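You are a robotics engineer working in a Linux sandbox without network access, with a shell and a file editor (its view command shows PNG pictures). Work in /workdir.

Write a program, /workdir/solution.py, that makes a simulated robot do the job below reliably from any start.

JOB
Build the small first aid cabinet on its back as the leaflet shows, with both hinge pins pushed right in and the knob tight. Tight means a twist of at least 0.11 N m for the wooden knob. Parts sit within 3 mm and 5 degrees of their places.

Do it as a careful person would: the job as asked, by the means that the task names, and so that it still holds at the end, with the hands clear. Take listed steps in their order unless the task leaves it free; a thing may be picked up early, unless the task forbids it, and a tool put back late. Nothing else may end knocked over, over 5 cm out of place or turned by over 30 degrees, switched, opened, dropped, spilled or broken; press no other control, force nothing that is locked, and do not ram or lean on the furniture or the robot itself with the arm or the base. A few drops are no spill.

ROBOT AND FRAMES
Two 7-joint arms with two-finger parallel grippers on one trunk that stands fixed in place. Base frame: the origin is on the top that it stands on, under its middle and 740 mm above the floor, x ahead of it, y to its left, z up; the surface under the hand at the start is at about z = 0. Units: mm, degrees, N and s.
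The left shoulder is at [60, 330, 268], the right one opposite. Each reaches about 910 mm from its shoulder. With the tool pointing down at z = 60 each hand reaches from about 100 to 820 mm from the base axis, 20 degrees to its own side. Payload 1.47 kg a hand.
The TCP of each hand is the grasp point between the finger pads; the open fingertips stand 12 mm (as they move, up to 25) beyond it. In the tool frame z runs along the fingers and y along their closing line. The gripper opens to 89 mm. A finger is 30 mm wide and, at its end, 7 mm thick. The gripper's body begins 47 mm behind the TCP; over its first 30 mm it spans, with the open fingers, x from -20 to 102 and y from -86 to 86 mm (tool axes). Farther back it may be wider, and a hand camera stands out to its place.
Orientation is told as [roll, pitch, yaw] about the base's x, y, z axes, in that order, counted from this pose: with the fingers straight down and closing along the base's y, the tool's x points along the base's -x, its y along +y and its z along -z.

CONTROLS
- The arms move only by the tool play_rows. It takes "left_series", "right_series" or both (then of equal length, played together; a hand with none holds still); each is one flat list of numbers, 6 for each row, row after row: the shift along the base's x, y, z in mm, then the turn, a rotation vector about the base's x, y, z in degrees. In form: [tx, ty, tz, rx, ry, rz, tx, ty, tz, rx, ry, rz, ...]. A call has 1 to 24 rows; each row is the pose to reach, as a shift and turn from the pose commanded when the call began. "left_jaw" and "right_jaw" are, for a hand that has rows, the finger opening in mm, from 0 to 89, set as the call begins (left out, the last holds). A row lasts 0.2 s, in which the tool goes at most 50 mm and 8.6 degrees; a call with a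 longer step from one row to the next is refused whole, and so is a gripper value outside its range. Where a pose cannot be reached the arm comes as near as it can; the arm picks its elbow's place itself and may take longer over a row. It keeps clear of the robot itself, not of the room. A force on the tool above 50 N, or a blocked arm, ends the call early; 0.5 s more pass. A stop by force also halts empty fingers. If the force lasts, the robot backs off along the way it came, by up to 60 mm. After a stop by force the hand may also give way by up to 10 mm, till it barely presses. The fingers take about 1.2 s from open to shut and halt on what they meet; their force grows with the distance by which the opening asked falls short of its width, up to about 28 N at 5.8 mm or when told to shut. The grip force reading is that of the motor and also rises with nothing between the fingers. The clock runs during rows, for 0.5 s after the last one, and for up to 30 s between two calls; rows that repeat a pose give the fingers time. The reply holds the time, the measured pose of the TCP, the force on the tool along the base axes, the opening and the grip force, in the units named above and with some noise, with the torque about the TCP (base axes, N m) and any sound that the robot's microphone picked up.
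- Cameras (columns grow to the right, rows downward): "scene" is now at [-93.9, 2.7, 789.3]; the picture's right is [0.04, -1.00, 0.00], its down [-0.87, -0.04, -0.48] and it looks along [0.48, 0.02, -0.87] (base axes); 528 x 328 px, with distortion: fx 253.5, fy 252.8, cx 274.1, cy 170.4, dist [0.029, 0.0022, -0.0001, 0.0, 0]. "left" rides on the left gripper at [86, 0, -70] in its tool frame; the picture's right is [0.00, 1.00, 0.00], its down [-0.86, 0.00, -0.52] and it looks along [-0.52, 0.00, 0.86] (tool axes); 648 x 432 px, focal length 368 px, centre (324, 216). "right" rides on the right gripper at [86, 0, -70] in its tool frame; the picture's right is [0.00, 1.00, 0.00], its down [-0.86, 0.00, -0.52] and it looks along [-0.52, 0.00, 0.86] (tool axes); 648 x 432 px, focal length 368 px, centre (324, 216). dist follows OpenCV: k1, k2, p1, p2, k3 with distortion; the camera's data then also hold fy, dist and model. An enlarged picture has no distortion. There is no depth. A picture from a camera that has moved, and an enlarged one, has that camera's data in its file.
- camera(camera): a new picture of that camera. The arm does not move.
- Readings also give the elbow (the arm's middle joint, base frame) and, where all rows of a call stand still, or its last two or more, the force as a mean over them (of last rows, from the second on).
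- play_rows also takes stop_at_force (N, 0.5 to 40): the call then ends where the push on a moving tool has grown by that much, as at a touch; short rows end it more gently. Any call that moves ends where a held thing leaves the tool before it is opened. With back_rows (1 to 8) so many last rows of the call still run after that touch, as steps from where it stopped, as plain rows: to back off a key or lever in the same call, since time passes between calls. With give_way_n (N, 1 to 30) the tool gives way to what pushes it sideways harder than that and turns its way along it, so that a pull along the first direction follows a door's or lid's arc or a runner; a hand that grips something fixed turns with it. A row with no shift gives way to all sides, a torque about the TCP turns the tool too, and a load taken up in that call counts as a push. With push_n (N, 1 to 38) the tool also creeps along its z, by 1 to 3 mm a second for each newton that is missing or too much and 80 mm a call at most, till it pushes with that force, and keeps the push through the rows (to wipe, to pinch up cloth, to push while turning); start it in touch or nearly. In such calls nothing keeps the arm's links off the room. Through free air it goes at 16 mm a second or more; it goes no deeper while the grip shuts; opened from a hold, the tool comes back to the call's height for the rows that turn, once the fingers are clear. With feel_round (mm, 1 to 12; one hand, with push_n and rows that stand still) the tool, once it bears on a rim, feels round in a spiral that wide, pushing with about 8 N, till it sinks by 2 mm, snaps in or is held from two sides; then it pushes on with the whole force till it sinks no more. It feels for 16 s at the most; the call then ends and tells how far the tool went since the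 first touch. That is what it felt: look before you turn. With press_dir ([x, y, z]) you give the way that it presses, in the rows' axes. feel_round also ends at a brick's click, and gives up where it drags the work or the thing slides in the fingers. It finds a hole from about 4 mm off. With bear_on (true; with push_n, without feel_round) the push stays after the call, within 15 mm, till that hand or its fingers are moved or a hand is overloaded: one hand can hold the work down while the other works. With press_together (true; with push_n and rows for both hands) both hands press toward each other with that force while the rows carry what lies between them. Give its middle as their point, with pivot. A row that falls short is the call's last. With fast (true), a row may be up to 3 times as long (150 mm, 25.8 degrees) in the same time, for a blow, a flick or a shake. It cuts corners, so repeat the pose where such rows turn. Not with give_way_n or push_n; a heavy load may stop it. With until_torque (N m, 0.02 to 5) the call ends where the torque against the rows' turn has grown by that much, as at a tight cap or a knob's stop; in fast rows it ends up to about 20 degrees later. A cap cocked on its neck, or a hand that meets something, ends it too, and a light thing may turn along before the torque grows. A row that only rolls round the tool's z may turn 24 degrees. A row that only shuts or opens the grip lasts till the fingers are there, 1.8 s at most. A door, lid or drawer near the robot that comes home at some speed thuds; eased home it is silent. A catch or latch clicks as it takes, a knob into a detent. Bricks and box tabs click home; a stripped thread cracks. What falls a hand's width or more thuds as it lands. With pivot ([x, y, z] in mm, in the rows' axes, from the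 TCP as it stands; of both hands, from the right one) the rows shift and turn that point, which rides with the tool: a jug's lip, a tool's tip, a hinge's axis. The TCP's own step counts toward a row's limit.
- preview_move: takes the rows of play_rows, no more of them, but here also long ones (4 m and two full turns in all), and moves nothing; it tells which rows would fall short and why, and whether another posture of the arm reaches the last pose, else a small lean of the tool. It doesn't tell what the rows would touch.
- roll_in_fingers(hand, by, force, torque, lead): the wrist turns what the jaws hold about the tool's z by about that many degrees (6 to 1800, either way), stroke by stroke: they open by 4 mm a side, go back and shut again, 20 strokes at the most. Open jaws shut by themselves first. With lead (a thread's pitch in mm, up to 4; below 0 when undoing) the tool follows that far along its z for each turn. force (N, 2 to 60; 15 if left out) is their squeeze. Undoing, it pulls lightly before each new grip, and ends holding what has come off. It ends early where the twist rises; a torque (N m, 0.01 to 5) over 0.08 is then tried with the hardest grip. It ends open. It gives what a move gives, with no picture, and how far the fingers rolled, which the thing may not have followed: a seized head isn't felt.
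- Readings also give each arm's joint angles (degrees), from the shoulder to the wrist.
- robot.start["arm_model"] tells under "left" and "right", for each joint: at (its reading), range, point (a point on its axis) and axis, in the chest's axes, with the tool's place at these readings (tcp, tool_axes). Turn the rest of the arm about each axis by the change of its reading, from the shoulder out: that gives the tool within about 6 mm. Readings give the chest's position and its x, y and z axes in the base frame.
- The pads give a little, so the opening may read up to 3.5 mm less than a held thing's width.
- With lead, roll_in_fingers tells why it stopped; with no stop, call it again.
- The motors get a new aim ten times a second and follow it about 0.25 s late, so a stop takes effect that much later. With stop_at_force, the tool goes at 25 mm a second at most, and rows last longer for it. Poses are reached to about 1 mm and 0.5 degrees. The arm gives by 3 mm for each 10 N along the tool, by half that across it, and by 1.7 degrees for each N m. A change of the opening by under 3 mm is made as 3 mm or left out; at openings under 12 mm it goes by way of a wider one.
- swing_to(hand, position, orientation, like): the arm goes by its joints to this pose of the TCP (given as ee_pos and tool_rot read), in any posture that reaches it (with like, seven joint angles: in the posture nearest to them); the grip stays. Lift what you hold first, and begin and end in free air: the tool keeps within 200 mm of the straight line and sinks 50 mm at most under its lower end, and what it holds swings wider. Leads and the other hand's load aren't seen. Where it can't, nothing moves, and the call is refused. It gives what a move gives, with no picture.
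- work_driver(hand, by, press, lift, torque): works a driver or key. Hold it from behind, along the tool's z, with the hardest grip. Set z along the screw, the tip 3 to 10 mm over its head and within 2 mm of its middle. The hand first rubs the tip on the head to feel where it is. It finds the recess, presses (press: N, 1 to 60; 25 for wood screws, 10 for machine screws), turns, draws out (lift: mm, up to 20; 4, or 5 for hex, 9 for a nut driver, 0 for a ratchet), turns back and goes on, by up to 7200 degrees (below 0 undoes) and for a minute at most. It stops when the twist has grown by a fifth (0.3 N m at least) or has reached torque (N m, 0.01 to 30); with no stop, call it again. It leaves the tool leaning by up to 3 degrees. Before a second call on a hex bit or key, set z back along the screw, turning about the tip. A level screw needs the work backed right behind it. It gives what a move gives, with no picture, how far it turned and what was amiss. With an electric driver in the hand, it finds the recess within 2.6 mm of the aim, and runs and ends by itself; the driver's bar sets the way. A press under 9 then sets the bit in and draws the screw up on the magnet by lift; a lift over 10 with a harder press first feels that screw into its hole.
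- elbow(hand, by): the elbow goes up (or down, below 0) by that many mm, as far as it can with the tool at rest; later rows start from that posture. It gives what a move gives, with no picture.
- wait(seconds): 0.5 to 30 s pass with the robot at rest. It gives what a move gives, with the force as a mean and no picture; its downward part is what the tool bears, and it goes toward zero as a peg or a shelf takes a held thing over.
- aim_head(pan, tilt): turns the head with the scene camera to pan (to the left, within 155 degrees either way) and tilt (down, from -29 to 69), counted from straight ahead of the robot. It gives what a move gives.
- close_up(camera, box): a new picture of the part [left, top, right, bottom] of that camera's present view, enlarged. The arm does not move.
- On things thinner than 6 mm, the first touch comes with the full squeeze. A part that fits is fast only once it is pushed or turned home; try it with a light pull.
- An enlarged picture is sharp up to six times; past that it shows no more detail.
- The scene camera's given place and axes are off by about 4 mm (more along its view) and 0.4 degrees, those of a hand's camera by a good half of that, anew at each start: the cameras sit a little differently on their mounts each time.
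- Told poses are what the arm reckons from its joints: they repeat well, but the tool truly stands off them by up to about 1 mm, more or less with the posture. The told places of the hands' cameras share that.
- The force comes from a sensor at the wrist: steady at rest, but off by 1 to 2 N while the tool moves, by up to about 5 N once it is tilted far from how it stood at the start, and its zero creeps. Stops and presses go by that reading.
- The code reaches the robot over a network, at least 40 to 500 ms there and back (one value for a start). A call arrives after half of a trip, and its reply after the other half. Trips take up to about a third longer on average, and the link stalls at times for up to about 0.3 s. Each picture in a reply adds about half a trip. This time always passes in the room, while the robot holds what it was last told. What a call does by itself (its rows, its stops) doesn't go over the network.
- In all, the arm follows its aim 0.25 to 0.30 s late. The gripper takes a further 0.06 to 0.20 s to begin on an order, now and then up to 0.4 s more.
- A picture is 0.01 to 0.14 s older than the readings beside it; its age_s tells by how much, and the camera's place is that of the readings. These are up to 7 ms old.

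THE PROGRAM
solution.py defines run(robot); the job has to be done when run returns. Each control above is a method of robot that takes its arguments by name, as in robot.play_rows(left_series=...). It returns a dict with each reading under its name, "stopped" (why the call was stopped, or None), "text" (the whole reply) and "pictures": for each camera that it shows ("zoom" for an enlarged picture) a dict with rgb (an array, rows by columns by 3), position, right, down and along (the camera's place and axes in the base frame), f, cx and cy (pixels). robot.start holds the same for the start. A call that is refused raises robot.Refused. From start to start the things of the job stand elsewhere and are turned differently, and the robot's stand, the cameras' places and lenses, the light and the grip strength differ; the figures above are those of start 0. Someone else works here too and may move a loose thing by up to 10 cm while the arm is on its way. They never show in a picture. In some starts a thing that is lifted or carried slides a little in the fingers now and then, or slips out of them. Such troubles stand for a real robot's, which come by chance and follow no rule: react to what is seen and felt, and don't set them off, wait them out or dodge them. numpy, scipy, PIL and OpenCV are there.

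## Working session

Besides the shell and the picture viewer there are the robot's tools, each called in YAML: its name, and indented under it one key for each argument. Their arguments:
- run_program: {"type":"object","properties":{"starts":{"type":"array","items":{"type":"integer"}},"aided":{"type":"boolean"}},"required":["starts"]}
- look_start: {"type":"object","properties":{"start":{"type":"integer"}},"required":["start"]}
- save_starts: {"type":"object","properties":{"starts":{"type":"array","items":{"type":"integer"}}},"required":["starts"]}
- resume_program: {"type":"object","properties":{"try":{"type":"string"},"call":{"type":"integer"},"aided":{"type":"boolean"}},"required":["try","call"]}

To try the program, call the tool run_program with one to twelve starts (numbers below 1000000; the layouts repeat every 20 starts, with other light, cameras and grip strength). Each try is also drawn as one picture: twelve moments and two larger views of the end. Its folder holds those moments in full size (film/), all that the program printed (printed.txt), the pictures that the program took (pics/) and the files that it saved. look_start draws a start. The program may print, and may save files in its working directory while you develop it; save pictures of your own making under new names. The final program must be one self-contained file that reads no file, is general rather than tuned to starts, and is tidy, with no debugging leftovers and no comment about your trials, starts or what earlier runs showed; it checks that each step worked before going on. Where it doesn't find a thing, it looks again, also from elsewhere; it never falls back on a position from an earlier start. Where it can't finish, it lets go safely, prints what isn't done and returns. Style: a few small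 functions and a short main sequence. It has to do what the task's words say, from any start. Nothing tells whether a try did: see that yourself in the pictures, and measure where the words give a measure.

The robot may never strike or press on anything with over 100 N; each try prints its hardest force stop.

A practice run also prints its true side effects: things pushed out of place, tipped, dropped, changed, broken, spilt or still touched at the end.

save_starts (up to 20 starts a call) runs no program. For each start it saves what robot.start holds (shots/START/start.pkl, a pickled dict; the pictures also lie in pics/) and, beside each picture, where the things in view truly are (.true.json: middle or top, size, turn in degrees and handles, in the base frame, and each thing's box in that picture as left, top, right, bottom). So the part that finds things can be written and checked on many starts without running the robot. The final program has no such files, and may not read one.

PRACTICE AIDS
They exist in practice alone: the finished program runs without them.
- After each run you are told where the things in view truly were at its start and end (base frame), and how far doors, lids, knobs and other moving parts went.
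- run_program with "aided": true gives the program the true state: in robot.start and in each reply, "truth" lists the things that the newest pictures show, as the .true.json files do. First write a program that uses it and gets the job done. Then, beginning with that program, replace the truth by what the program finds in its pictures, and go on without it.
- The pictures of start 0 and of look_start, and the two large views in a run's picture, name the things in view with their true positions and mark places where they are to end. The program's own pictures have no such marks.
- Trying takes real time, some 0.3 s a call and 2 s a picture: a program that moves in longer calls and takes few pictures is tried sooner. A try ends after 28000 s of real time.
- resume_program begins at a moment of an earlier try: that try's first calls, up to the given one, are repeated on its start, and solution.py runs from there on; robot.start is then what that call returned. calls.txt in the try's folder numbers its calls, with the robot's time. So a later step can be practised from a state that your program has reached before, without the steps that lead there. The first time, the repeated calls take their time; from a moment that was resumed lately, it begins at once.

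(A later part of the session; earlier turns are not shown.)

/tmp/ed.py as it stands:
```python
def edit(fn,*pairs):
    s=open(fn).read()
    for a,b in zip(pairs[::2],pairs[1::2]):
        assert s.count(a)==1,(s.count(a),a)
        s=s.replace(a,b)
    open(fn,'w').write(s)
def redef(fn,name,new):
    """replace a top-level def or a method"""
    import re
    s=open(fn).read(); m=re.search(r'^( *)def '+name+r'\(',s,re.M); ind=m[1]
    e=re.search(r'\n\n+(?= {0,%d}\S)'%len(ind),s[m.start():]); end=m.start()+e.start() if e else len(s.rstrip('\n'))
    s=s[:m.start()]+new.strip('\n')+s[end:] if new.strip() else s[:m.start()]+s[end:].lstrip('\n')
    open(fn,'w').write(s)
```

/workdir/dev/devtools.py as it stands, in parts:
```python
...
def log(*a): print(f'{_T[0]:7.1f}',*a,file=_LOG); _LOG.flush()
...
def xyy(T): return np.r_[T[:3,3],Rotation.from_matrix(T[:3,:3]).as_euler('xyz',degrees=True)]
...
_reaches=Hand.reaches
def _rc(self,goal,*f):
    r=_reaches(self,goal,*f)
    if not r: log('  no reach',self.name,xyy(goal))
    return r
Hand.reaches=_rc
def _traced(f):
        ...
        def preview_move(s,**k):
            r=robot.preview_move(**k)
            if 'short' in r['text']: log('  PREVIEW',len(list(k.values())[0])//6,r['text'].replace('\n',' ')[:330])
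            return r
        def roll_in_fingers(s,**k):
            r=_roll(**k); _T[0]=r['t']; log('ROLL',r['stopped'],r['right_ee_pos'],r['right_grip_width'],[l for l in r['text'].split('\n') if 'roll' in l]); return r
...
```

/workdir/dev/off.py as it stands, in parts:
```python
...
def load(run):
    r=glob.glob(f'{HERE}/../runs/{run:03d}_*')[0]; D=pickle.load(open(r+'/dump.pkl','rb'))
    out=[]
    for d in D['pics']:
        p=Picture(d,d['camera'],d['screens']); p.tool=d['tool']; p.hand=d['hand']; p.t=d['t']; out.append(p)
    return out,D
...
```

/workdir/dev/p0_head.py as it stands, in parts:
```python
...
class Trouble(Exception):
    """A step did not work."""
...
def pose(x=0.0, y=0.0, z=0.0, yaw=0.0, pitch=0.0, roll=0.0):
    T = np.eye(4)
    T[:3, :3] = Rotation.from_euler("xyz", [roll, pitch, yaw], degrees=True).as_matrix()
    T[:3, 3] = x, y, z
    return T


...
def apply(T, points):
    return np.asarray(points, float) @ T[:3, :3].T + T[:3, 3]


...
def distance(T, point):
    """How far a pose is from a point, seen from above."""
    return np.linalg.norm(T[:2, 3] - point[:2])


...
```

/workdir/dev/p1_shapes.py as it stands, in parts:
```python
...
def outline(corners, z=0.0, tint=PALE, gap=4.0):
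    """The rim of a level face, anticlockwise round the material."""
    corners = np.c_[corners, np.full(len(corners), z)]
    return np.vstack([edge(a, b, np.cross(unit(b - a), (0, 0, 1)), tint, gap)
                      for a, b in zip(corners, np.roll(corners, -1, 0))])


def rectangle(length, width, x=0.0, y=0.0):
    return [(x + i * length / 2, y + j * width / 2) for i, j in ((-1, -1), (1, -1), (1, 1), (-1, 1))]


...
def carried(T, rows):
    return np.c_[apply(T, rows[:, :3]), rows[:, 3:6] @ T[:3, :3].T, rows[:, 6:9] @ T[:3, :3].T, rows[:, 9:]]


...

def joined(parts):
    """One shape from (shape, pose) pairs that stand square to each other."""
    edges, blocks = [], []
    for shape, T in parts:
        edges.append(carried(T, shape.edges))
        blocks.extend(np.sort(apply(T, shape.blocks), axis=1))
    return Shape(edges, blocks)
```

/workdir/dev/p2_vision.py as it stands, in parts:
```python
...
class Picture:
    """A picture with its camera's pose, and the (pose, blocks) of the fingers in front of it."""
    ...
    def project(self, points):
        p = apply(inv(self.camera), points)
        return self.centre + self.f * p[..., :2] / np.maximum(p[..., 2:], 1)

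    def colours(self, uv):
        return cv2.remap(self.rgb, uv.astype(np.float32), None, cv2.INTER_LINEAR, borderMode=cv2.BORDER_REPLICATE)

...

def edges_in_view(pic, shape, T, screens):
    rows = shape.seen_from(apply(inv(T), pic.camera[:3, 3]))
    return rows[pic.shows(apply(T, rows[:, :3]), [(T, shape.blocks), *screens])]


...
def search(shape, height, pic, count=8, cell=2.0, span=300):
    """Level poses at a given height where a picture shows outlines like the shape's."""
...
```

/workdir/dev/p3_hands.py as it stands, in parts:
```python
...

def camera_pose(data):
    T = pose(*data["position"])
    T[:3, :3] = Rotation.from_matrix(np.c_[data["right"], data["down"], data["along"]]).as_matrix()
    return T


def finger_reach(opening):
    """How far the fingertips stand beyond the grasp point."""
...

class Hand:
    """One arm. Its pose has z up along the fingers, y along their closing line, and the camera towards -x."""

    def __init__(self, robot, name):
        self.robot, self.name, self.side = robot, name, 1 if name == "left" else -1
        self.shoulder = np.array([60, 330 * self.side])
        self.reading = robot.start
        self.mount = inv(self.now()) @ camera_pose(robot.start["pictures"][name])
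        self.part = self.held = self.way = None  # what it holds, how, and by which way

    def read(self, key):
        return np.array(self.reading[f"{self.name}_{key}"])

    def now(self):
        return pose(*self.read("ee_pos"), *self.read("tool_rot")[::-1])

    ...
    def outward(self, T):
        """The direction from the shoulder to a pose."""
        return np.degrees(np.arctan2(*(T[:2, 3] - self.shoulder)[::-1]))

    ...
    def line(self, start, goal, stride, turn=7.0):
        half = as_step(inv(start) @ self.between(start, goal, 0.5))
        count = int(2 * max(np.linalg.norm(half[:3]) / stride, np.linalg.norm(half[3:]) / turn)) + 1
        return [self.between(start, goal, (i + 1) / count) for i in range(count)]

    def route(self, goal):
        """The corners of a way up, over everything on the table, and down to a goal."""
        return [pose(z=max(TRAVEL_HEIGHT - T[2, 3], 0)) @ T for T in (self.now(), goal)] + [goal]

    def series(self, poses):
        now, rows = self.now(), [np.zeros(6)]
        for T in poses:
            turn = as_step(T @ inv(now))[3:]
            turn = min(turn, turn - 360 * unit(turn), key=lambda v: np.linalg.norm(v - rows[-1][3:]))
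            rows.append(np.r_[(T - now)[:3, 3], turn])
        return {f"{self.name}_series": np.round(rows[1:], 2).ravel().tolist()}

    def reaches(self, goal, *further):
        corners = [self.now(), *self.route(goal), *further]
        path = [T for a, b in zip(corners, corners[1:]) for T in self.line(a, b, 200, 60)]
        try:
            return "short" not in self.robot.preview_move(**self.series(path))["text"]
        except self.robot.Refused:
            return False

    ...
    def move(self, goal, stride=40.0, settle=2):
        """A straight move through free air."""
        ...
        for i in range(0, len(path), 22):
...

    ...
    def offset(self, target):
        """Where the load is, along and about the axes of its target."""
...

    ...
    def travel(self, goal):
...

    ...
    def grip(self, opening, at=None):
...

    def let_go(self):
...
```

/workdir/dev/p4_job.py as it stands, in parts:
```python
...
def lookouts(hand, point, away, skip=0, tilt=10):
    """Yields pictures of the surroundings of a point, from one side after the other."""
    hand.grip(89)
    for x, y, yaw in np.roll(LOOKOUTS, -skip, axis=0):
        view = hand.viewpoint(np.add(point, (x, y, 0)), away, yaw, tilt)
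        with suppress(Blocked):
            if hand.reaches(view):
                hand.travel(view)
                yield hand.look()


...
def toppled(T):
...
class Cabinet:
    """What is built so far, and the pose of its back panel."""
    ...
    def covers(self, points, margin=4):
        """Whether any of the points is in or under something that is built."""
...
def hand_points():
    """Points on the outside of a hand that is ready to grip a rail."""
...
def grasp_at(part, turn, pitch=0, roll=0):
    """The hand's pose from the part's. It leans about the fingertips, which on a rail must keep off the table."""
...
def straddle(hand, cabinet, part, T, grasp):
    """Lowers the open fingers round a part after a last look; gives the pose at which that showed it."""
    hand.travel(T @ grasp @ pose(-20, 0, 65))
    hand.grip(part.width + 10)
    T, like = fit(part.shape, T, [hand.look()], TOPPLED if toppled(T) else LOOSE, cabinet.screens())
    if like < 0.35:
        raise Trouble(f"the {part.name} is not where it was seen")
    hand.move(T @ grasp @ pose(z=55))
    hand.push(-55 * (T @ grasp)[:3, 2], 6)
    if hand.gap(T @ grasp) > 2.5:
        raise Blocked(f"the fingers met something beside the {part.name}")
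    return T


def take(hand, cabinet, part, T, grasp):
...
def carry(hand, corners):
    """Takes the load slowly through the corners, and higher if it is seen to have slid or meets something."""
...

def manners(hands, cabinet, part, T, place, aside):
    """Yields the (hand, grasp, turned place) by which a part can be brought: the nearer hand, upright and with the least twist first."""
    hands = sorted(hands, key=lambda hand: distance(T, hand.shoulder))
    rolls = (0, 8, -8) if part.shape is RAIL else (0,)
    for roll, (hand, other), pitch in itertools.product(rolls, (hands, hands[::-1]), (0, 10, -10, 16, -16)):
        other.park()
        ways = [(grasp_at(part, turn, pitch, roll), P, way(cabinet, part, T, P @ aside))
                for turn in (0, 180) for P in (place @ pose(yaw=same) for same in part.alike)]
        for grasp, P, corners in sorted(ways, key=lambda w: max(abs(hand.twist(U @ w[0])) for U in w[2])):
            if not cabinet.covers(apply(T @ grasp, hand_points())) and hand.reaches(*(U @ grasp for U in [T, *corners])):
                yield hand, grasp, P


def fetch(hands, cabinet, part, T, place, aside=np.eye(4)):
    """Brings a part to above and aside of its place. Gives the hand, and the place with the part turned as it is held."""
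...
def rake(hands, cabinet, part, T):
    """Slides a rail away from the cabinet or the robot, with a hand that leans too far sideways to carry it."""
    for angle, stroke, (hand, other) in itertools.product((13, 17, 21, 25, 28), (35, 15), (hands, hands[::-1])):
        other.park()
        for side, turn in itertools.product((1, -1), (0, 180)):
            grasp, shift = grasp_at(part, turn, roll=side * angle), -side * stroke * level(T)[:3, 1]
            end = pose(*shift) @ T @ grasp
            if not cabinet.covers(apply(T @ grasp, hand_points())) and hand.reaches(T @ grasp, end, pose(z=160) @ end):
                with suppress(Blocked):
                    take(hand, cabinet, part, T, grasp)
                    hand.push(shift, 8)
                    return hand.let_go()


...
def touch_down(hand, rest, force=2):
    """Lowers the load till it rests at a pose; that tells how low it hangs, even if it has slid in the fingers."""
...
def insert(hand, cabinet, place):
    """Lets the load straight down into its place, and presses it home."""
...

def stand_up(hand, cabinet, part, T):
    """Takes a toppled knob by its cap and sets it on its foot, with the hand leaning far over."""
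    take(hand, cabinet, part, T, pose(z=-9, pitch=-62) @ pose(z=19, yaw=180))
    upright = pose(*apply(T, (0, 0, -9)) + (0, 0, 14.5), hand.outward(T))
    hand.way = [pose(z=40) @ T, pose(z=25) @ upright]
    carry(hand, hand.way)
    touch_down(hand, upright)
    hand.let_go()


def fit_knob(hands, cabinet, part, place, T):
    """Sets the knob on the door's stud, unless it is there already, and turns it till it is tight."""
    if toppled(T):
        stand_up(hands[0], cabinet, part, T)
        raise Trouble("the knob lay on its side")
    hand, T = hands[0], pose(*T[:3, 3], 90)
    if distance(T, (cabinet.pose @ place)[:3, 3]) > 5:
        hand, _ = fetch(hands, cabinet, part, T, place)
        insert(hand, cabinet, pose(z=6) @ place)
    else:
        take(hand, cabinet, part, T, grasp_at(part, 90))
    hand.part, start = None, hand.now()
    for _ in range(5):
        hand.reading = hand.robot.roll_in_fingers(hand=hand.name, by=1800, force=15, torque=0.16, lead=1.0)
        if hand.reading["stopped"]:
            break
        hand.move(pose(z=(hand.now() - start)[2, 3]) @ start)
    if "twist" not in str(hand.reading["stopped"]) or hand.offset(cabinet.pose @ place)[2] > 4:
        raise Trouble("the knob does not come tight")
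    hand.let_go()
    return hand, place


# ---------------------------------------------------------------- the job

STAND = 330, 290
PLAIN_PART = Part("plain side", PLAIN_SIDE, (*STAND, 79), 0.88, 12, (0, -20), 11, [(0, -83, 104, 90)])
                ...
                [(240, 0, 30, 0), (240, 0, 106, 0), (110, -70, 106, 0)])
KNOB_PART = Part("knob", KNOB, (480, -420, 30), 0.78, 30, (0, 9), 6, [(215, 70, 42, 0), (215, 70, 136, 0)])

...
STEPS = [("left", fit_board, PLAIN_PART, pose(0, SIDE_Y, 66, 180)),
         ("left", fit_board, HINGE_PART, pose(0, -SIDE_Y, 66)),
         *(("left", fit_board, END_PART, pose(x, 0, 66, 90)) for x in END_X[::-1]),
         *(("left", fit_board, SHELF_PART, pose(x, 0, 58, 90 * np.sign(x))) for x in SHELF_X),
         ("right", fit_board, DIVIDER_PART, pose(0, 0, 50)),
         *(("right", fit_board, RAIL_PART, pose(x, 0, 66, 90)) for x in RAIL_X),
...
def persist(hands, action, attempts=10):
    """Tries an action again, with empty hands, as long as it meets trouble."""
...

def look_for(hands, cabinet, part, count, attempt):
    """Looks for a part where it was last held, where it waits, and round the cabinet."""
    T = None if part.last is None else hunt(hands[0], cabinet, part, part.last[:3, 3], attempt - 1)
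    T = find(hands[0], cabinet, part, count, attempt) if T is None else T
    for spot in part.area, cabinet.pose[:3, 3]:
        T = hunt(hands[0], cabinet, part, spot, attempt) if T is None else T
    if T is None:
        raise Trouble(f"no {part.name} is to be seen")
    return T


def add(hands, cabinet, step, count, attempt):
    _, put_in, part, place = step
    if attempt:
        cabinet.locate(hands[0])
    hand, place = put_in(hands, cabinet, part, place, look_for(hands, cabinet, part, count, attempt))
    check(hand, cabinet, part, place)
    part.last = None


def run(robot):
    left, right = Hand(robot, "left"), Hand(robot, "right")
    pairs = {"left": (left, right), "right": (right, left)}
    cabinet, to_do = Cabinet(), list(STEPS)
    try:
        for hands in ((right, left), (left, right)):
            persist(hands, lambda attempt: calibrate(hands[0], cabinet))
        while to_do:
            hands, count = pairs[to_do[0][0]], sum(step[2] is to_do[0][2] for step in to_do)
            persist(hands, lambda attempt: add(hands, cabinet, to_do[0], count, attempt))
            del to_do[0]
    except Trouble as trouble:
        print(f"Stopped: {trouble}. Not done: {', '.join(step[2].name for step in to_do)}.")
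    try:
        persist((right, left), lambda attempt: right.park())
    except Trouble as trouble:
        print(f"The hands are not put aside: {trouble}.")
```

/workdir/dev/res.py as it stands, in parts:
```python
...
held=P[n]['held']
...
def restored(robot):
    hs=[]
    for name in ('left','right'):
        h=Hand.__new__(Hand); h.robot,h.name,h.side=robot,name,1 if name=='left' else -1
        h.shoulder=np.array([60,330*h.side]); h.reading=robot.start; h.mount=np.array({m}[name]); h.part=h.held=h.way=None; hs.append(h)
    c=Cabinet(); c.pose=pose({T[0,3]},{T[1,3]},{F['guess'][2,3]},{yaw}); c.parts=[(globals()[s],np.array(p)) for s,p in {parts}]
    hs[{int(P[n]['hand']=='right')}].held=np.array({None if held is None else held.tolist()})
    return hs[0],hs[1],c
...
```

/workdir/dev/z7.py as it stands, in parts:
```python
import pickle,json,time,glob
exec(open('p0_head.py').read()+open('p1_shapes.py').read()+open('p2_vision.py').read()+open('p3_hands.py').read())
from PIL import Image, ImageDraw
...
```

View /workdir/pics/a.png

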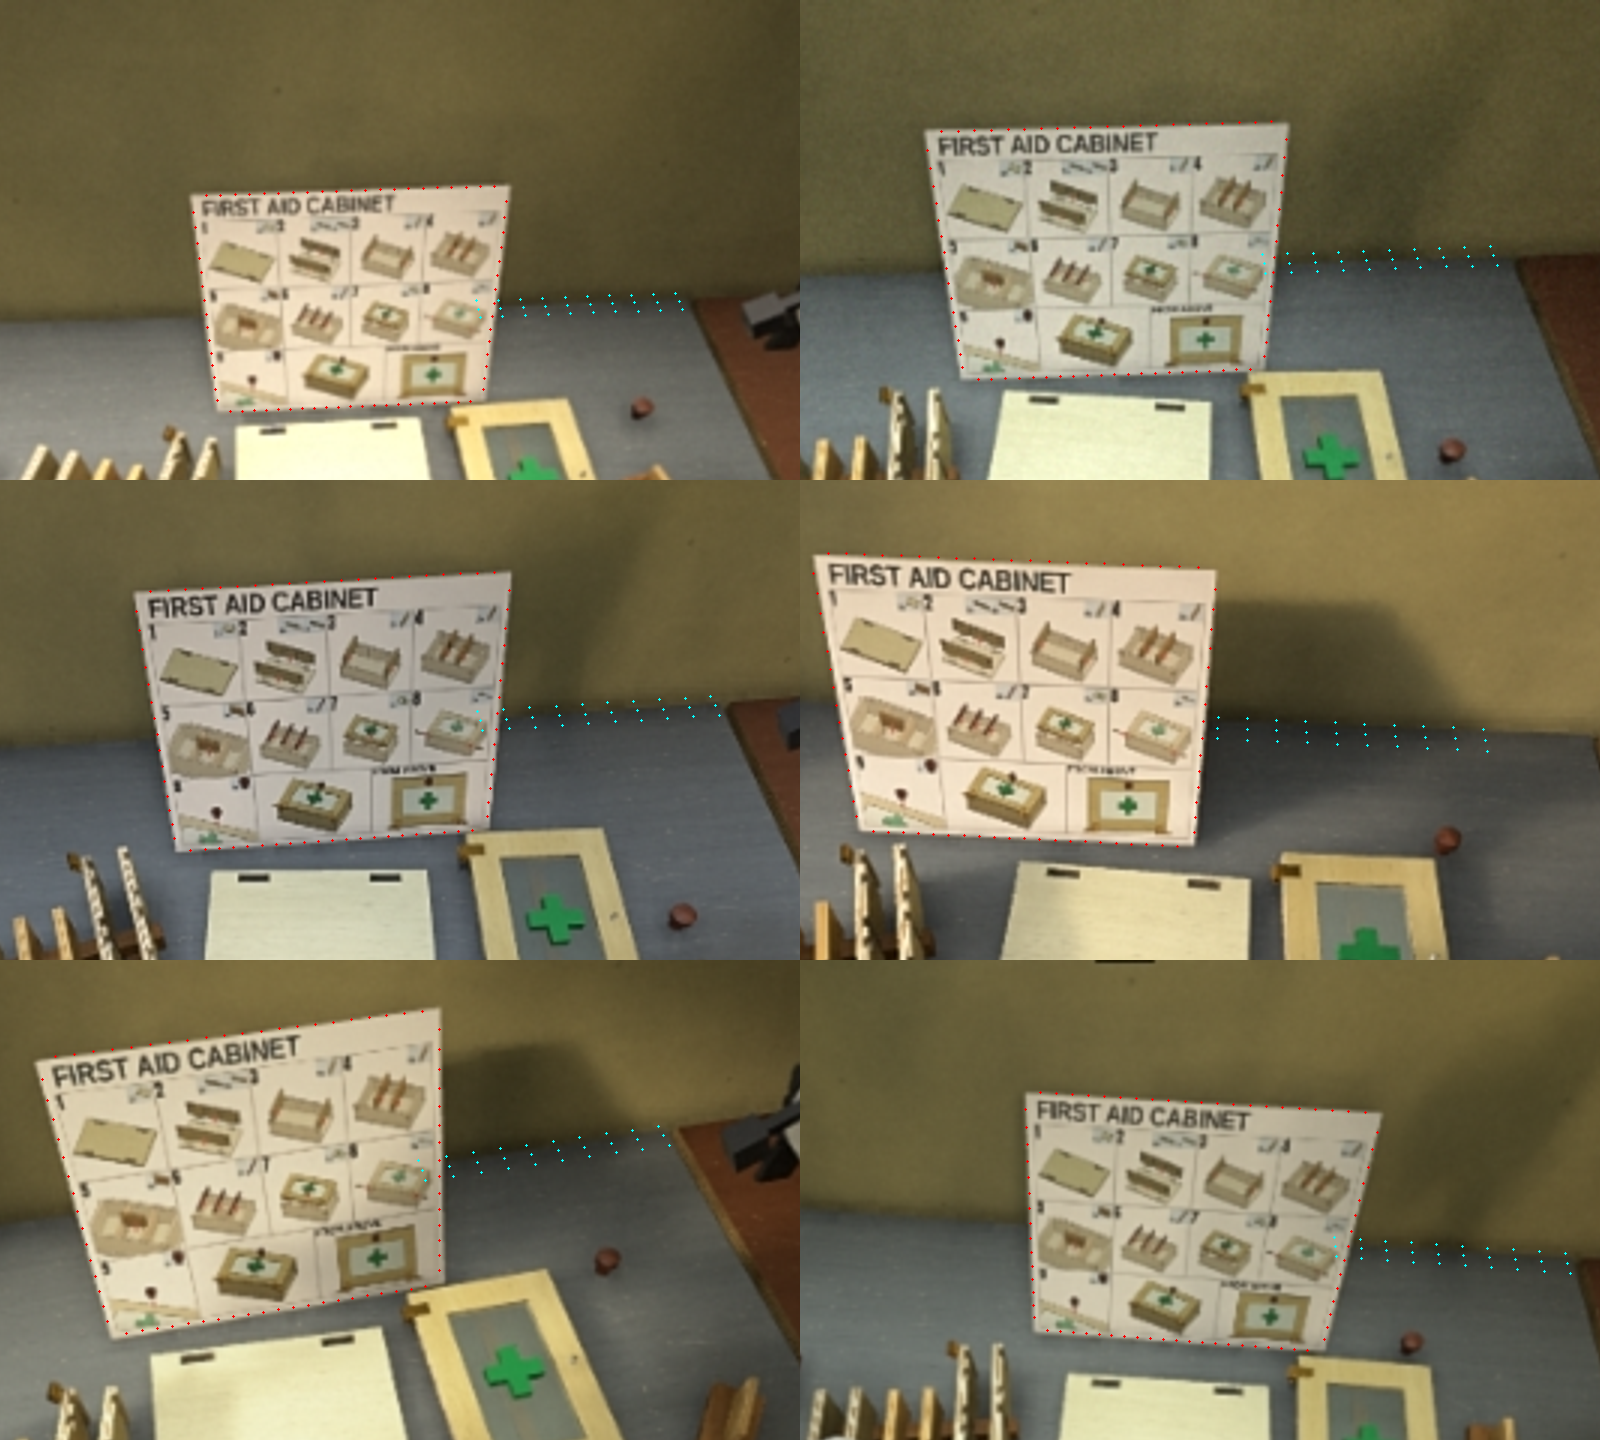

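```bash
cd /workdir/runs/044_start111; python3 - <<'E'
import json,glob,numpy as np
cam=[l.split() for l in open('calls.txt') if 'camera' in l]
fs=sorted(glob.glob('pics/*.png'),key=lambda f:int(f.split('/')[1].split('_')[0]))
fs=[f for f in fs if not f.startswith('pics/000')]
print(len(cam),len(fs))
for c,f in zip(cam,fs):
    j=json.load(open(f.replace('.png','.json')))
    if float(c[1])>780: print(c[1],f[5:-4].replace('_right','r').replace('_left','L'),np.round(j['position']).astype(int).tolist(),end=' | ')
E
```

```text
212 212
791.4 467r [190, 55, 426] | 799.9 473r [264, -21, 426] | 813.0 484r [201, -82, 143] | 855.1 499r [516, 42, 179] | 872.3 508r [488, -18, 226] | 895.2 522r [190, 54, 426] | 914.3 532L [224, -92, 163] | 947.9 546L [494, -41, 197] | 966.0 555L [468, -99, 239] | 985.2 566r [190, 54, 426] | 1008.5 577r [204, -160, 157] | 1047.5 598r [386, 25, 491] | 1061.1 605r [214, 129, 441] | 1066.8 609r [393, -50, 441] | 1079.7 614r [217, 52, 161] | 1111.2 626r [485, -128, 197] | 1129.0 635r [470, -64, 239] | 1143.5 644r [360, -206, 444] | 1155.9 651r [469, -340, 184] | 1188.4 662r [410, 35, 205] | 1216.5 676r [331, 41, 259] | 1232.5 686r [240, -399, 303] | 1239.1 690r [292, -451, 303] | 1248.9 696r [86, -438, 168] | 1297.0 715r [284, -81, 216] | 1305.7 719r [278, -152, 175] | 1307.9 721r [278, -147, 174] | 1310.2 723r [279, -142, 175] | 1312.4 725r [280, -137, 175] | 1314.7 727r [280, -132, 175] | 1316.8 729r [281, -127, 175] | 1319.1 731r [281, -122, 175] | 1321.3 733r [282, -117, 175] | 1323.5 735r [282, -112, 175] | 1335.2 742r [281, -126, 174] | 1337.3 744r [281, -124, 174] | 1346.1 751r [340, -134, 255] | 1359.8 761r [240, -398, 303] | 1373.7 768r [174, -637, 168] | 1437.4 789r [314, 215, 217] | 1445.0 793r [314, 242, 175] | 1447.2 795r [314, 237, 176] |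 1449.4 797r [313, 232, 175] | 1451.6 799r [313, 227, 175] | 1453.9 801r [313, 222, 175] | 1456.1 803r [312, 217, 175] | 1458.3 805r [311, 212, 175] | 1460.5 807r [311, 207, 175] | 1472.2 814r [312, 218, 175] | 1474.4 816r [312, 215, 176] | 1476.5 818r [311, 213, 176] | 1485.3 824r [371, 213, 256] | 1501.3 834r [480, -367, 326] | 1507.5 838r [533, -420, 327] | 1516.1 843r [365, -391, 174] | 1539.2 856r [383, 28, 504] | 1552.2 863r [534, -421, 327] | 1559.6 868r [480, -477, 327] | 1564.3 872r [481, -258, 326] | 1575.1 879r [489, -474, 328] | 1582.4 884r [644, -421, 326] | 1587.3 888r [439, -383, 327] | 1592.0 892r [598, -543, 327] | 1597.3 896r [598, -223, 327] | 1602.9 900r [534, -640, 328] | 1611.5 905r [395, -462, 174] | 1626.8 914r [383, 22, 505] | 1641.5 921r [480, -476, 327] | 1647.4 926r [480, -257, 327] | 1658.2 933r [489, -474, 327] | 1665.2 938r [643, -420, 327] | 1670.2 942r [439, -383, 327] | 1674.9 946r [598, -542, 327] | 1680.0 950r [598, -224, 327] | 1685.5 954r [534, -640, 327] | 1694.2 959r [394, -462, 174] | 1707.7 968r [384, 22, 505] | 1718.9 974r [480, -257, 327] | 1729.9 980r [489, -475, 326] | 1736.9 985r [644, -421, 327] | 1741.9 989r [439, -383, 327] | 1746.6 994r [599, -542, 326] | 1751.6 998r [598, -223, 327] | 1757.3 1002r [534, -641, 327] | 1765.8 1007r [395, -462, 174] | 1779.2 1016r [384, 22, 505] | 1796.0 1024r [489, -473, 327] | 1804.2 1030r [644, -421, 326] | 1810.3 1035r [439, -383, 327] | 1814.9 1039r [598, -542, 326] | 1820.2 1043r [599, -223, 326] | 1825.6 1047r [533, -640, 326] | 1833.9 1052r [395, -461, 174] | 1848.7 1062r [384, 24, 505] | 1860.7 1068r [644, -421, 326] | 1865.6 1072r [439, -382, 326] | 1871.9 1076r [598, -544, 326] | 1877.2 1080r [598, -224, 327] | 1882.7 1084r [534, -640, 326] | 1891.3 1089r [396, -460, 174] | 1905.1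 1098r [384, 22, 506] | 1916.4 1104r [438, -382, 328] | 1921.3 1108r [598, -542, 328] | 1927.9 1112r [599, -222, 326] | 1935.0 1116r [533, -641, 327] | 1942.4 1122r [535, -202, 326] | 1949.7 1127r [479, -367, 327] | 1957.1 1132r [533, -422, 327] | 1964.5 1137r [480, -477, 326] | 1971.5 1143r [481, -256, 328] | 1983.2 1150r [489, -474, 327] | 1990.4 1155r [644, -420, 327] | 1996.3 1160r [486, -336, 314] | 2000.6 1164r [645, -495, 314] | 2017.2 1169r [414, -736, 97] | 2061.5 1191r [383, 22, 505] | 2073.4 1197r [395, -487, 314] | 2077.7 1201r [555, -648, 314] | 2091.7 1206r [390, -471, 174] | 2139.8 1221r [560, -68, 237] | 2318.6 1237r [387, 22, 282] | 
```

```bash
cd /workdir/runs/044_start111; python3 - <<'E'
from PIL import Image, ImageDraw
fs=[838,843,868,900,905,1160,1164,1169,1206]
W=Image.new('RGB',(648*3,432*3))
for i,f in enumerate(fs):
    im=Image.open(f'pics/{f}_right.png').convert('RGB'); ImageDraw.Draw(im).text((5,5),str(f),fill='yellow'); W.paste(im,(648*(i%3),432*(i//3)))
W.save('/workdir/pics/a.png')
E
```

```text
(no output)
```

View /workdir/pics/a.png

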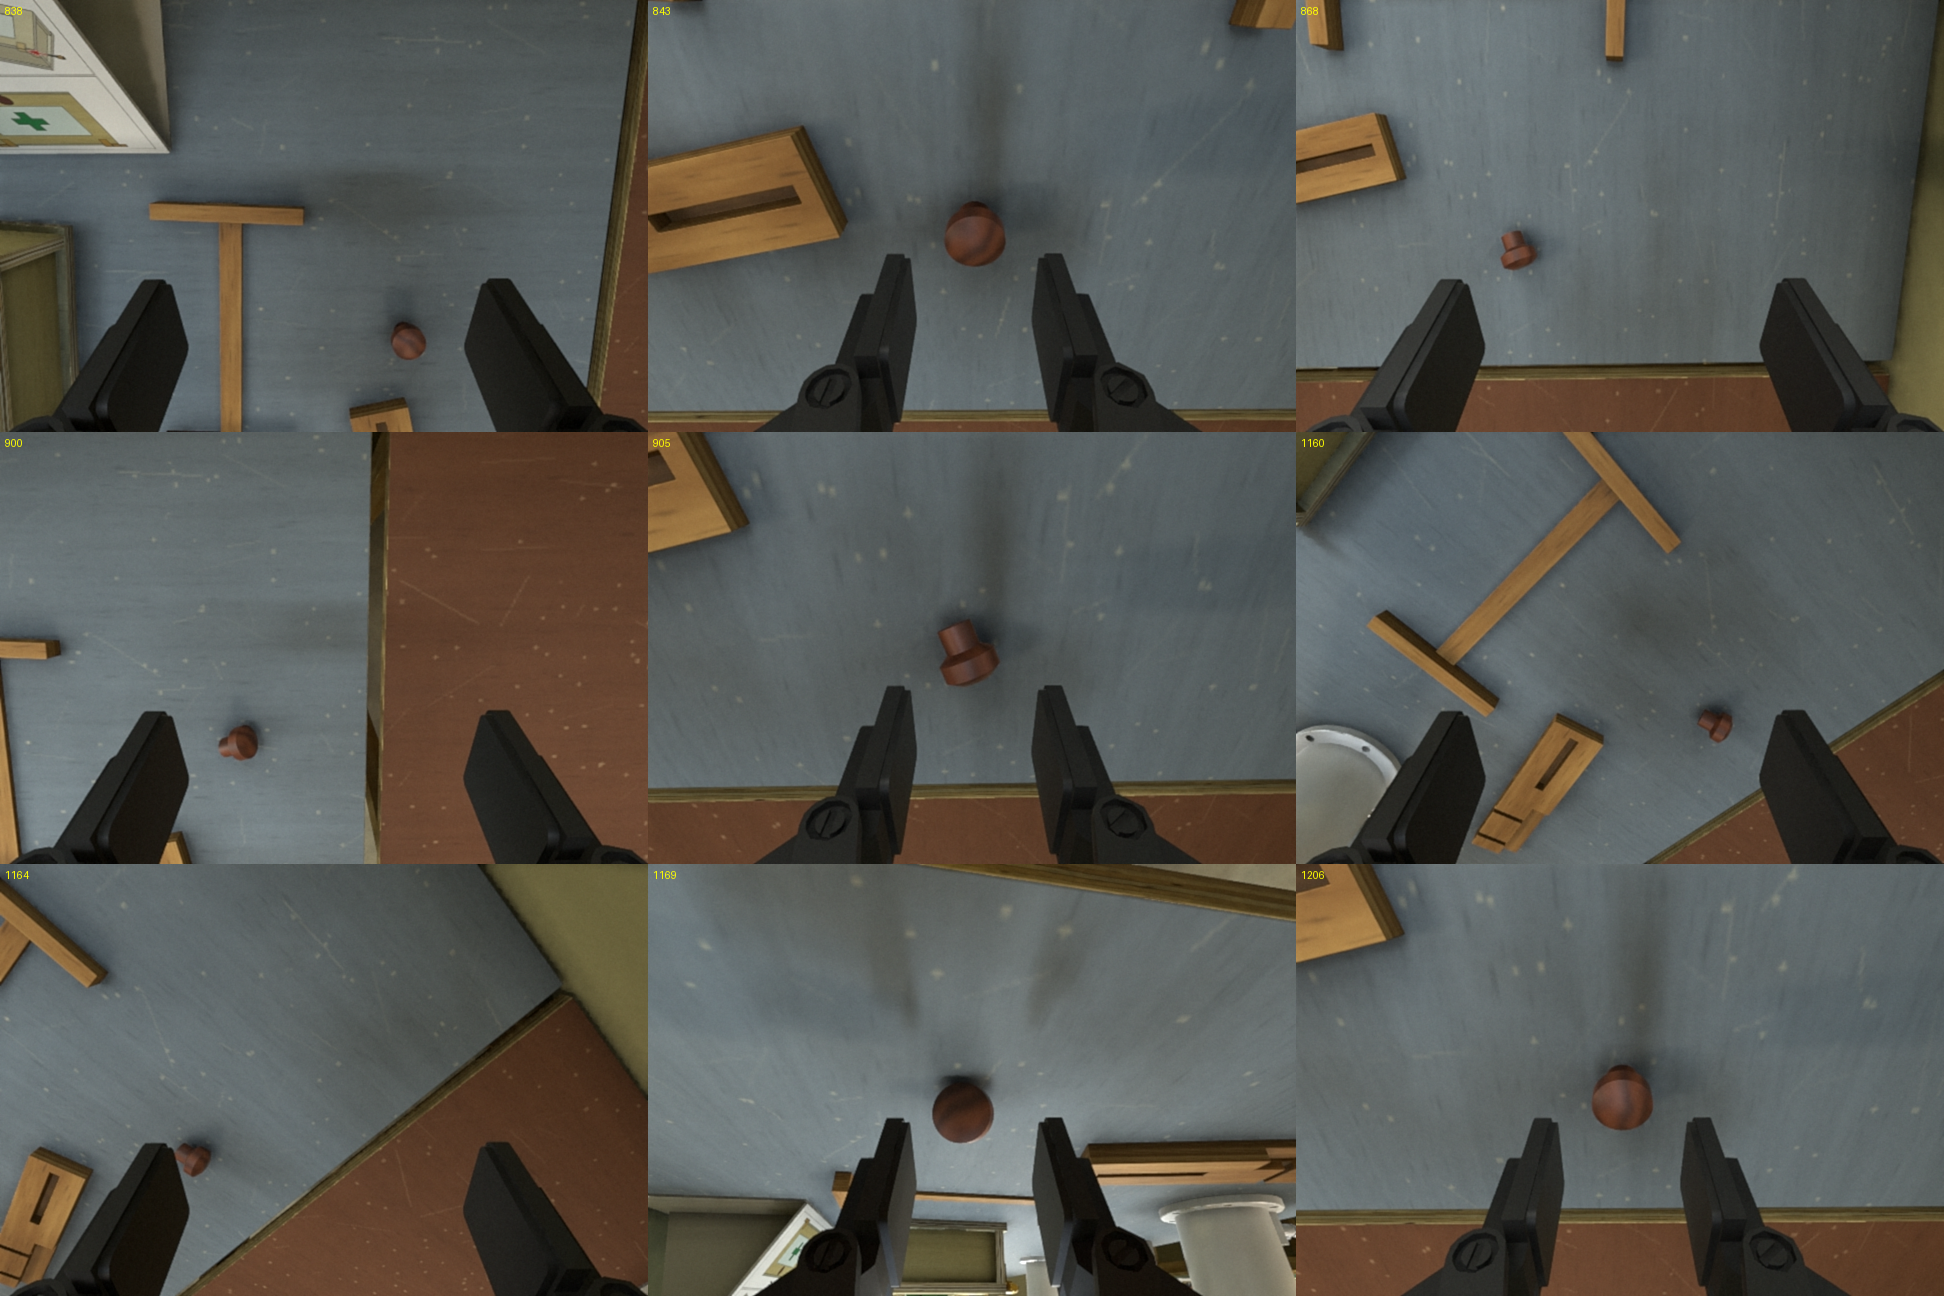

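```bash
cd /workdir/dev; cat > /tmp/e.py <<'E'
from ed import *
edit('p2_vision.py','''def edges_in_view(''','''def camera_pose(data):
    T = pose(*data["position"])
    T[:3, :3] = Rotation.from_matrix(np.c_[data["right"], data["down"], data["along"]]).as_matrix()
    return T


def edges_in_view(''')
s=open('p2_vision.py').read()
s+='''

class Leaflet:
    """The leaflet's stand and the wall behind it, which the hands keep away from."""

    def __init__(self):
        self.foot = None  # the middle of the sheet's lower edge

    def locate(self, robot, pan):
        robot.aim_head(pan=pan, tilt=55)
        data = robot.camera(camera="scene")["pictures"]["scene"]
        pic, spots = Picture(data, camera_pose(data)), np.mgrid[300:800:4, -300:300:4, 0:1].reshape(3, -1).T
        inside, outside = (pic.colours(pic.project(spots[:, None] + SHEET[:, :3] + k * SHEET[:, 6:9])).min(-1) for k in (-4, 7))
        merit = np.mean((inside - outside) / (inside + outside + 40), axis=1)
        if merit.max() < 0.15:
            raise Trouble("the leaflet is not to be seen")
        self.foot = spots[merit.argmax()]

    def clearance(self, points):
        """About how far the nearest of the points is from the stand or the wall."""
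        if self.foot is None:
            return np.inf
        x, y, z = (points - self.foot).T
        return min(np.max([z / 2 - 0.87 * x, abs(y) - 210, z - 265], axis=0).min(), 210 - x.max())
'''
open('p2_vision.py','w').write(s)
edit('p1_shapes.py','''

def joined(parts):''','''SHEET = carried(pose(pitch=-60), outline(rectangle(308, 420, 154), gap=20))


def joined(parts):''')
edit('p3_hands.py','''def camera_pose(data):
    T = pose(*data["position"])
    T[:3, :3] = Rotation.from_matrix(np.c_[data["right"], data["down"], data["along"]]).as_matrix()
    return T


''','',
'''class Hand:
''','''def hull(opening):
    """Points round a hand: its fingers, its camera with some room to look, its body and the wrist."""
    fingers = [(x, s * y, z) for x in (-18, 18) for s in (-1, 1)
               for y, z in ((opening / 2 + 8, -25), (opening / 3 + 56, 42), (opening / 3 + 56, 75))]
    rings = [apply(pose(yaw=yaw), (np.interp(z, [45, 160, 200], [40, 50, 65]), 0, z))
             for yaw in range(0, 360, 30) for z in range(45, 300, 30)]
    return fingers + rings + list(itertools.product((-122, -80), (-22, 22), (45, 95)))


class Hand:
''',
'''    def __init__(self, robot, name):
        self.robot, self.name, self.side = robot, name, 1 if name == "left" else -1
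''','''    def __init__(self, robot, name, leaflet):
        self.robot, self.name, self.leaflet = robot, name, leaflet
        self.side = 1 if name == "left" else -1
''',
'''    def reaches(self, goal, *further):
        corners = [self.now(), *self.route(goal), *further]
        path = [T for a, b in zip(corners, corners[1:]) for T in self.line(a, b, 200, 60)]
        try:
            return "short" not in self.robot.preview_move(**self.series(path))["text"]
''','''    def room(self, poses, opening):
        """How far the hand keeps from the leaflet and the wall at the poses."""
        points = hull(opening)
        return min(self.leaflet.clearance(apply(T, points)) for T in poses)

    def reaches(self, opening, goal, *further):
        """Whether the hand can travel to a goal and on through further poses."""
        corners = [self.now(), *self.route(goal), *further]
        fine, coarse = ([T for a, b in zip(corners, corners[1:]) for T in self.line(a, b, *steps)]
                        for steps in ((15, 7), (200, 60)))
        try:
            return self.room(fine, opening) > 8 and "short" not in self.robot.preview_move(**self.series(coarse))["text"]
''')
edit('p4_job.py','if hand.reaches(view):','if hand.reaches(89, view):',
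'''    hand.travel(T @ grasp @ pose(-20, 0, 65))
    hand.grip(part.width + 10)
''','''    hand.grip(part.width + 10)
    hand.travel(T @ grasp @ pose(-20, 0, 65))
''',
'''            if not cabinet.covers(apply(T @ grasp, hand_points())) and hand.reaches(*(U @ grasp for U in [T, *corners])):
''','''            if feasible(hand, cabinet, part, [U @ grasp for U in [T, *corners]]):
''',
'''def manners(hands''','''def feasible(hand, cabinet, part, path):
    """Whether a hand has room to grip a part at the first pose of a path, and gets along it."""
    return not cabinet.covers(apply(path[0], hand_points())) and hand.reaches(part.width + 10, *path)


def manners(hands''',
'''            if not cabinet.covers(apply(T @ grasp, hand_points())) and hand.reaches(T @ grasp, end, pose(z=160) @ end):
''','''            if feasible(hand, cabinet, part, [T @ grasp, end, pose(z=160) @ end]):
''',
'6, [(215, 70, 42, 0), (215, 70, 136, 0)])','6, [(270, 70, 42, 0), (270, 70, 136, 0)], (0, 180))',
'''    left, right = Hand(robot, "left"), Hand(robot, "right")
    pairs = {"left": (left, right), "right": (right, left)}
    cabinet, to_do = Cabinet(), list(STEPS)
    try:
''','''    leaflet, cabinet, to_do = Leaflet(), Cabinet(), list(STEPS)
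    left, right = Hand(robot, "left", leaflet), Hand(robot, "right", leaflet)
    pairs = {"left": (left, right), "right": (right, left)}
    try:
        persist((right, left), lambda attempt: leaflet.locate(robot, pan=(0, 12, -12)[attempt % 3]))
''',
'look_for(hands, cabinet, part, count, attempt))','look_for(hands[0], cabinet, part, count, attempt))')
redef('p4_job.py','look_for','''def look_for(hand, cabinet, part, count, attempt):
    """Looks for a part where it was last held, where it waits, and round the cabinet; now and then in another order."""
    searches = [(find, count), (hunt, part.area), (hunt, cabinet.pose[:3, 3])]
    if part.last is not None:
        searches.insert(0, (hunt, part.last[:3, 3]))
    if attempt % 3 == 2:
        searches.append(searches.pop(0))
    for look, clue in searches:
        T = look(hand, cabinet, part, clue, attempt // 2)
        if T is not None:
            return T
    raise Trouble(f"no {part.name} is to be seen")
''')
redef('p4_job.py','stand_up','''def stand_up(hand, cabinet, part, T):
    """Takes a toppled knob by its cap and sets it on its foot, with the hand leaning far over."""
    grasp = pose(z=-9, pitch=-62) @ pose(z=19, yaw=180)
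    upright = pose(*apply(T, (0, 0, -9)) + (0, 0, 14.5), hand.outward(T))
    hand.way = [pose(z=40) @ T, pose(z=25) @ upright]
    if feasible(hand, cabinet, part, [U @ grasp for U in [T, *hand.way, upright]]):
        take(hand, cabinet, part, T, grasp)
        carry(hand, hand.way)
        touch_down(hand, upright)
        hand.let_go()
''')
redef('p4_job.py','fit_knob','''def fit_knob(hands, cabinet, part, place, T):
    """Sets the knob on the door's stud, unless it is there already, and turns it till it is tight."""
    hand = hands[0]
    if toppled(T):
        stand_up(hand, cabinet, part, T)
        raise Trouble("the knob lies on its side")
    if distance(T, (cabinet.pose @ place)[:3, 3]) > 5:
        T = max((pose(*T[:3, 3], yaw) for yaw in (90, 50, 15)), key=lambda U: min(hand.room([U], part.width), 30))
        hand, place = fetch(hands, cabinet, part, T, place)
        insert(hand, cabinet, pose(z=6) @ place)
        T = hand.now() @ hand.held
        if hand.held[2, 2] < 0.995:  # a leaning hand cannot turn it
            hand.let_go()
    if not hand.part:
        take(hand, cabinet, part, pose(*T[:3, 3]), grasp_at(part, 180))
    hand.part, start = None, hand.now()
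    for _ in range(5):
        hand.reading = hand.robot.roll_in_fingers(hand=hand.name, by=1800, force=15, torque=0.16, lead=1.0)
        if hand.reading["stopped"]:
            break
        hand.move(pose(z=(hand.now() - start)[2, 3]) @ start)
    if "twist" not in str(hand.reading["stopped"]) or hand.offset(cabinet.pose @ place)[2] > 4:
        raise Trouble("the knob does not come tight")
    hand.let_go()
    return hand, place
''')
edit('devtools.py','''def _rc(self,goal,*f):
    r=_reaches(self,goal,*f)
    if not r: log('  no reach',self.name,xyy(goal))
    return r
''','''def _rc(self,opening,goal,*f):
    r=_reaches(self,opening,goal,*f)
    if not r: log('  no reach',self.name,xyy(goal))
    return r
_room=Hand.room
def _rm(self,poses,opening):
    r=_room(self,poses,opening)
    if r<30: log('  ROOM',self.name,len(poses),round(r,1),xyy(min(poses,key=lambda T:_room(self,[T],opening))).round())
    return r
Hand.room=_rm
_ll=Leaflet.locate
def _lloc(self,robot,pan):
    _ll(self,robot,pan); log('LEAFLET',self.foot)
Leaflet.locate=_lloc
''')
edit('res.py',"h.part=h.held=h.way=None;","h.part=h.held=h.way=None; h.leaflet=LF;","    hs=[]\n","    hs=[]; LF=Leaflet()\n")
E
PYTHONPATH=/tmp python3 /tmp/e.py; ./mk.sh devtools.py; cat > z8.py <<'E'
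import pickle,json,time,glob,re
exec(''.join(open(f).read() for f in sorted(glob.glob('p[0-9]_*.py'))))
S={int(f.split('start')[1].split('/')[0]):pickle.load(open(f,'rb')) for f in glob.glob('../runs/050_*/scene.pkl')}
class R:
    def aim_head(s,**k): pass
    def camera(s,**k): return {'pictures':{'scene':s.d}}
for s in sorted(S):
    r=R(); r.d=S[s][0]; L=Leaflet(); L.locate(r,0)
    pic, spots = Picture(r.d, camera_pose(r.d)), L.foot[None]
    i,o=(pic.colours(pic.project(spots[:, None] + SHEET[:, :3] + k * SHEET[:, 6:9])).min(-1) for k in (-4, 7))
    print(s,L.foot,np.mean((i-o)/(i+o+40)).round(2))
# clearance along the logged moves
for d in sorted(glob.glob('../runs/04[035]_start*')):
    D=pickle.load(open(d+'/dump.pkl','rb')); c=[x['centre'] for p in D['pics'] for x in (p['truth'] or []) if x['name']=='leaflet']
    if not c: print(d,'no leaflet'); continue
    L=Leaflet(); L.foot=np.array([c[0][0]-92,c[0][1],0]); out=[]
    for l in open(d+'/log.txt'):
        m=re.search(r'goal \[([^\]]*)\].* w ([0-9.]+)',l)
        if m:
            v=np.array(m[1].split(),float); T=pose(*v[:3],v[5],v[4],v[3]); out.append((round(L.clearance(apply(T,hull(float(m[2]))))),l.split()[0],v.round().tolist()))
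    print(d[8:],c[0],c[-1],sorted(out)[:1])
E
python3 z8.py
```

```text
0 [532  16   0] 0.36
1 [540 -84   0] 0.29
2 [540 -24   0] 0.32
4 [540 -88   0] 0.31
11 [532 -76   0] 0.35
15 [524 164   0] 0.34
17 [540 -84   0] 0.32
19 [484 -20   0] 0.32
040_start16 [629.0, 20.0, 133.0] [629.0, 20.0, 133.0] [(26, '651.2', [460.0, -149.0, 89.0, 0.0, -0.0, 175.0])]
040_start20 [629.0, 20.0, 133.0] [629.0, 20.0, 133.0] [(22, '595.4', [465.0, -140.0, 88.0, 0.0, -0.0, 179.0])]
040_start25 [627.0, -32.0, 133.0] [627.0, -32.0, 133.0] [(21, '771.8', [465.0, -181.0, 90.0, 0.0, -0.0, 180.0])]
040_start27 [632.0, 30.0, 133.0] [632.0, 30.0, 133.0] [(6, '739.5', [488.0, -132.0, 91.0, 0.0, -0.0, -176.0])]
040_start28 [629.0, 20.0, 133.0] [629.0, 20.0, 133.0] [(32, '596.0', [456.0, -136.0, 90.0, 0.0, -0.0, -180.0])]
040_start29 [633.0, 37.0, 133.0] [633.0, 37.0, 133.0] [(36, '602.4', [455.0, -126.0, 90.0, 0.0, -0.0, -178.0])]
040_start30 [622.0, 19.0, 133.0] [622.0, 20.0, 133.0] [(-17, '1388.9', [576.0, -289.0, 39.0, -0.0, 0.0, -90.0])]
040_start31 [629.0, -80.0, 133.0] [629.0, -80.0, 133.0] [(31, '647.5', [456.0, -229.0, 90.0, 0.0, 0.0, 176.0])]
040_start32 [615.0, 77.0, 133.0] [615.0, 77.0, 133.0] [(1, '641.0', [479.0, -148.0, 92.0, 0.0, -0.0, -177.0])]
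040_start33 [629.0, -80.0, 133.0] [630.0, -80.0, 133.0] [(22, '664.4', [466.0, -251.0, 89.0, 0.0, 0.0, 173.0])]
043_start32 [615.0, 77.0, 133.0] [615.0, 77.0, 133.0] [(1, '638.0', [480.0, -148.0, 92.0, 0.0, 0.0, -177.0])]
043_start34 [630.0, 2.0, 133.0] [630.0, 2.0, 133.0] [(22, '1335.6', [539.0, -320.0, 39.0, -0.0, 0.0, -90.0])]
043_start35 [620.0, 159.0, 133.0] [620.0, 159.0, 133.0] [(36, '643.1', [464.0, 21.0, 129.0, 0.0, -0.0, 178.0])]
043_start36 [629.0, 20.0, 133.0] [629.0, 20.0, 133.0] [(28, '770.2', [458.0, -149.0, 89.0, 0.0, -0.0, 175.0])]
043_start37 [624.0, -84.0, 133.0] [624.0, -84.0, 133.0] [(24, '728.8', [459.0, -235.0, 90.0, 0.0, -0.0, 177.0])]
043_start38 [619.0, -20.0, 133.0] [619.0, -20.0, 133.0] [(28, '768.5', [450.0, -161.0, 90.0, 0.0, 0.0, 176.0])]
043_start39 [579.0, -30.0, 133.0] [579.0, -30.0, 133.0] [(14, '1318.4', [497.0, -359.0, 39.0, -0.0, 0.0, -90.0])]
043_start40 [629.0, 20.0, 133.0] [630.0, 22.0, 133.0] [(-21, '1489.8', [587.0, -291.0, 39.0, 0.0, -0.0, -90.0])]
043_start41 [629.0, -80.0, 133.0] [629.0, -80.0, 133.0] [(0, '645.4', [491.0, -218.0, 88.0, 0.0, -0.0, -179.0])]
043_start42 [632.0, -15.0, 133.0] [632.0, -15.0, 133.0] [(25, '644.6', [464.0, -177.0, 88.0, 0.0, 0.0, 174.0])]
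045_start110 [622.0, 19.0, 133.0] [623.0, 21.0, 133.0] [(-18, '1358.6', [576.0, -289.0, 39.0, -0.0, 0.0, -90.0])]
045_start111 [629.0, -80.0, 133.0] [629.0, -80.0, 133.0] [(31, '704.2', [455.0, -229.0, 90.0, 0.0, 0.0, 176.0])]
```

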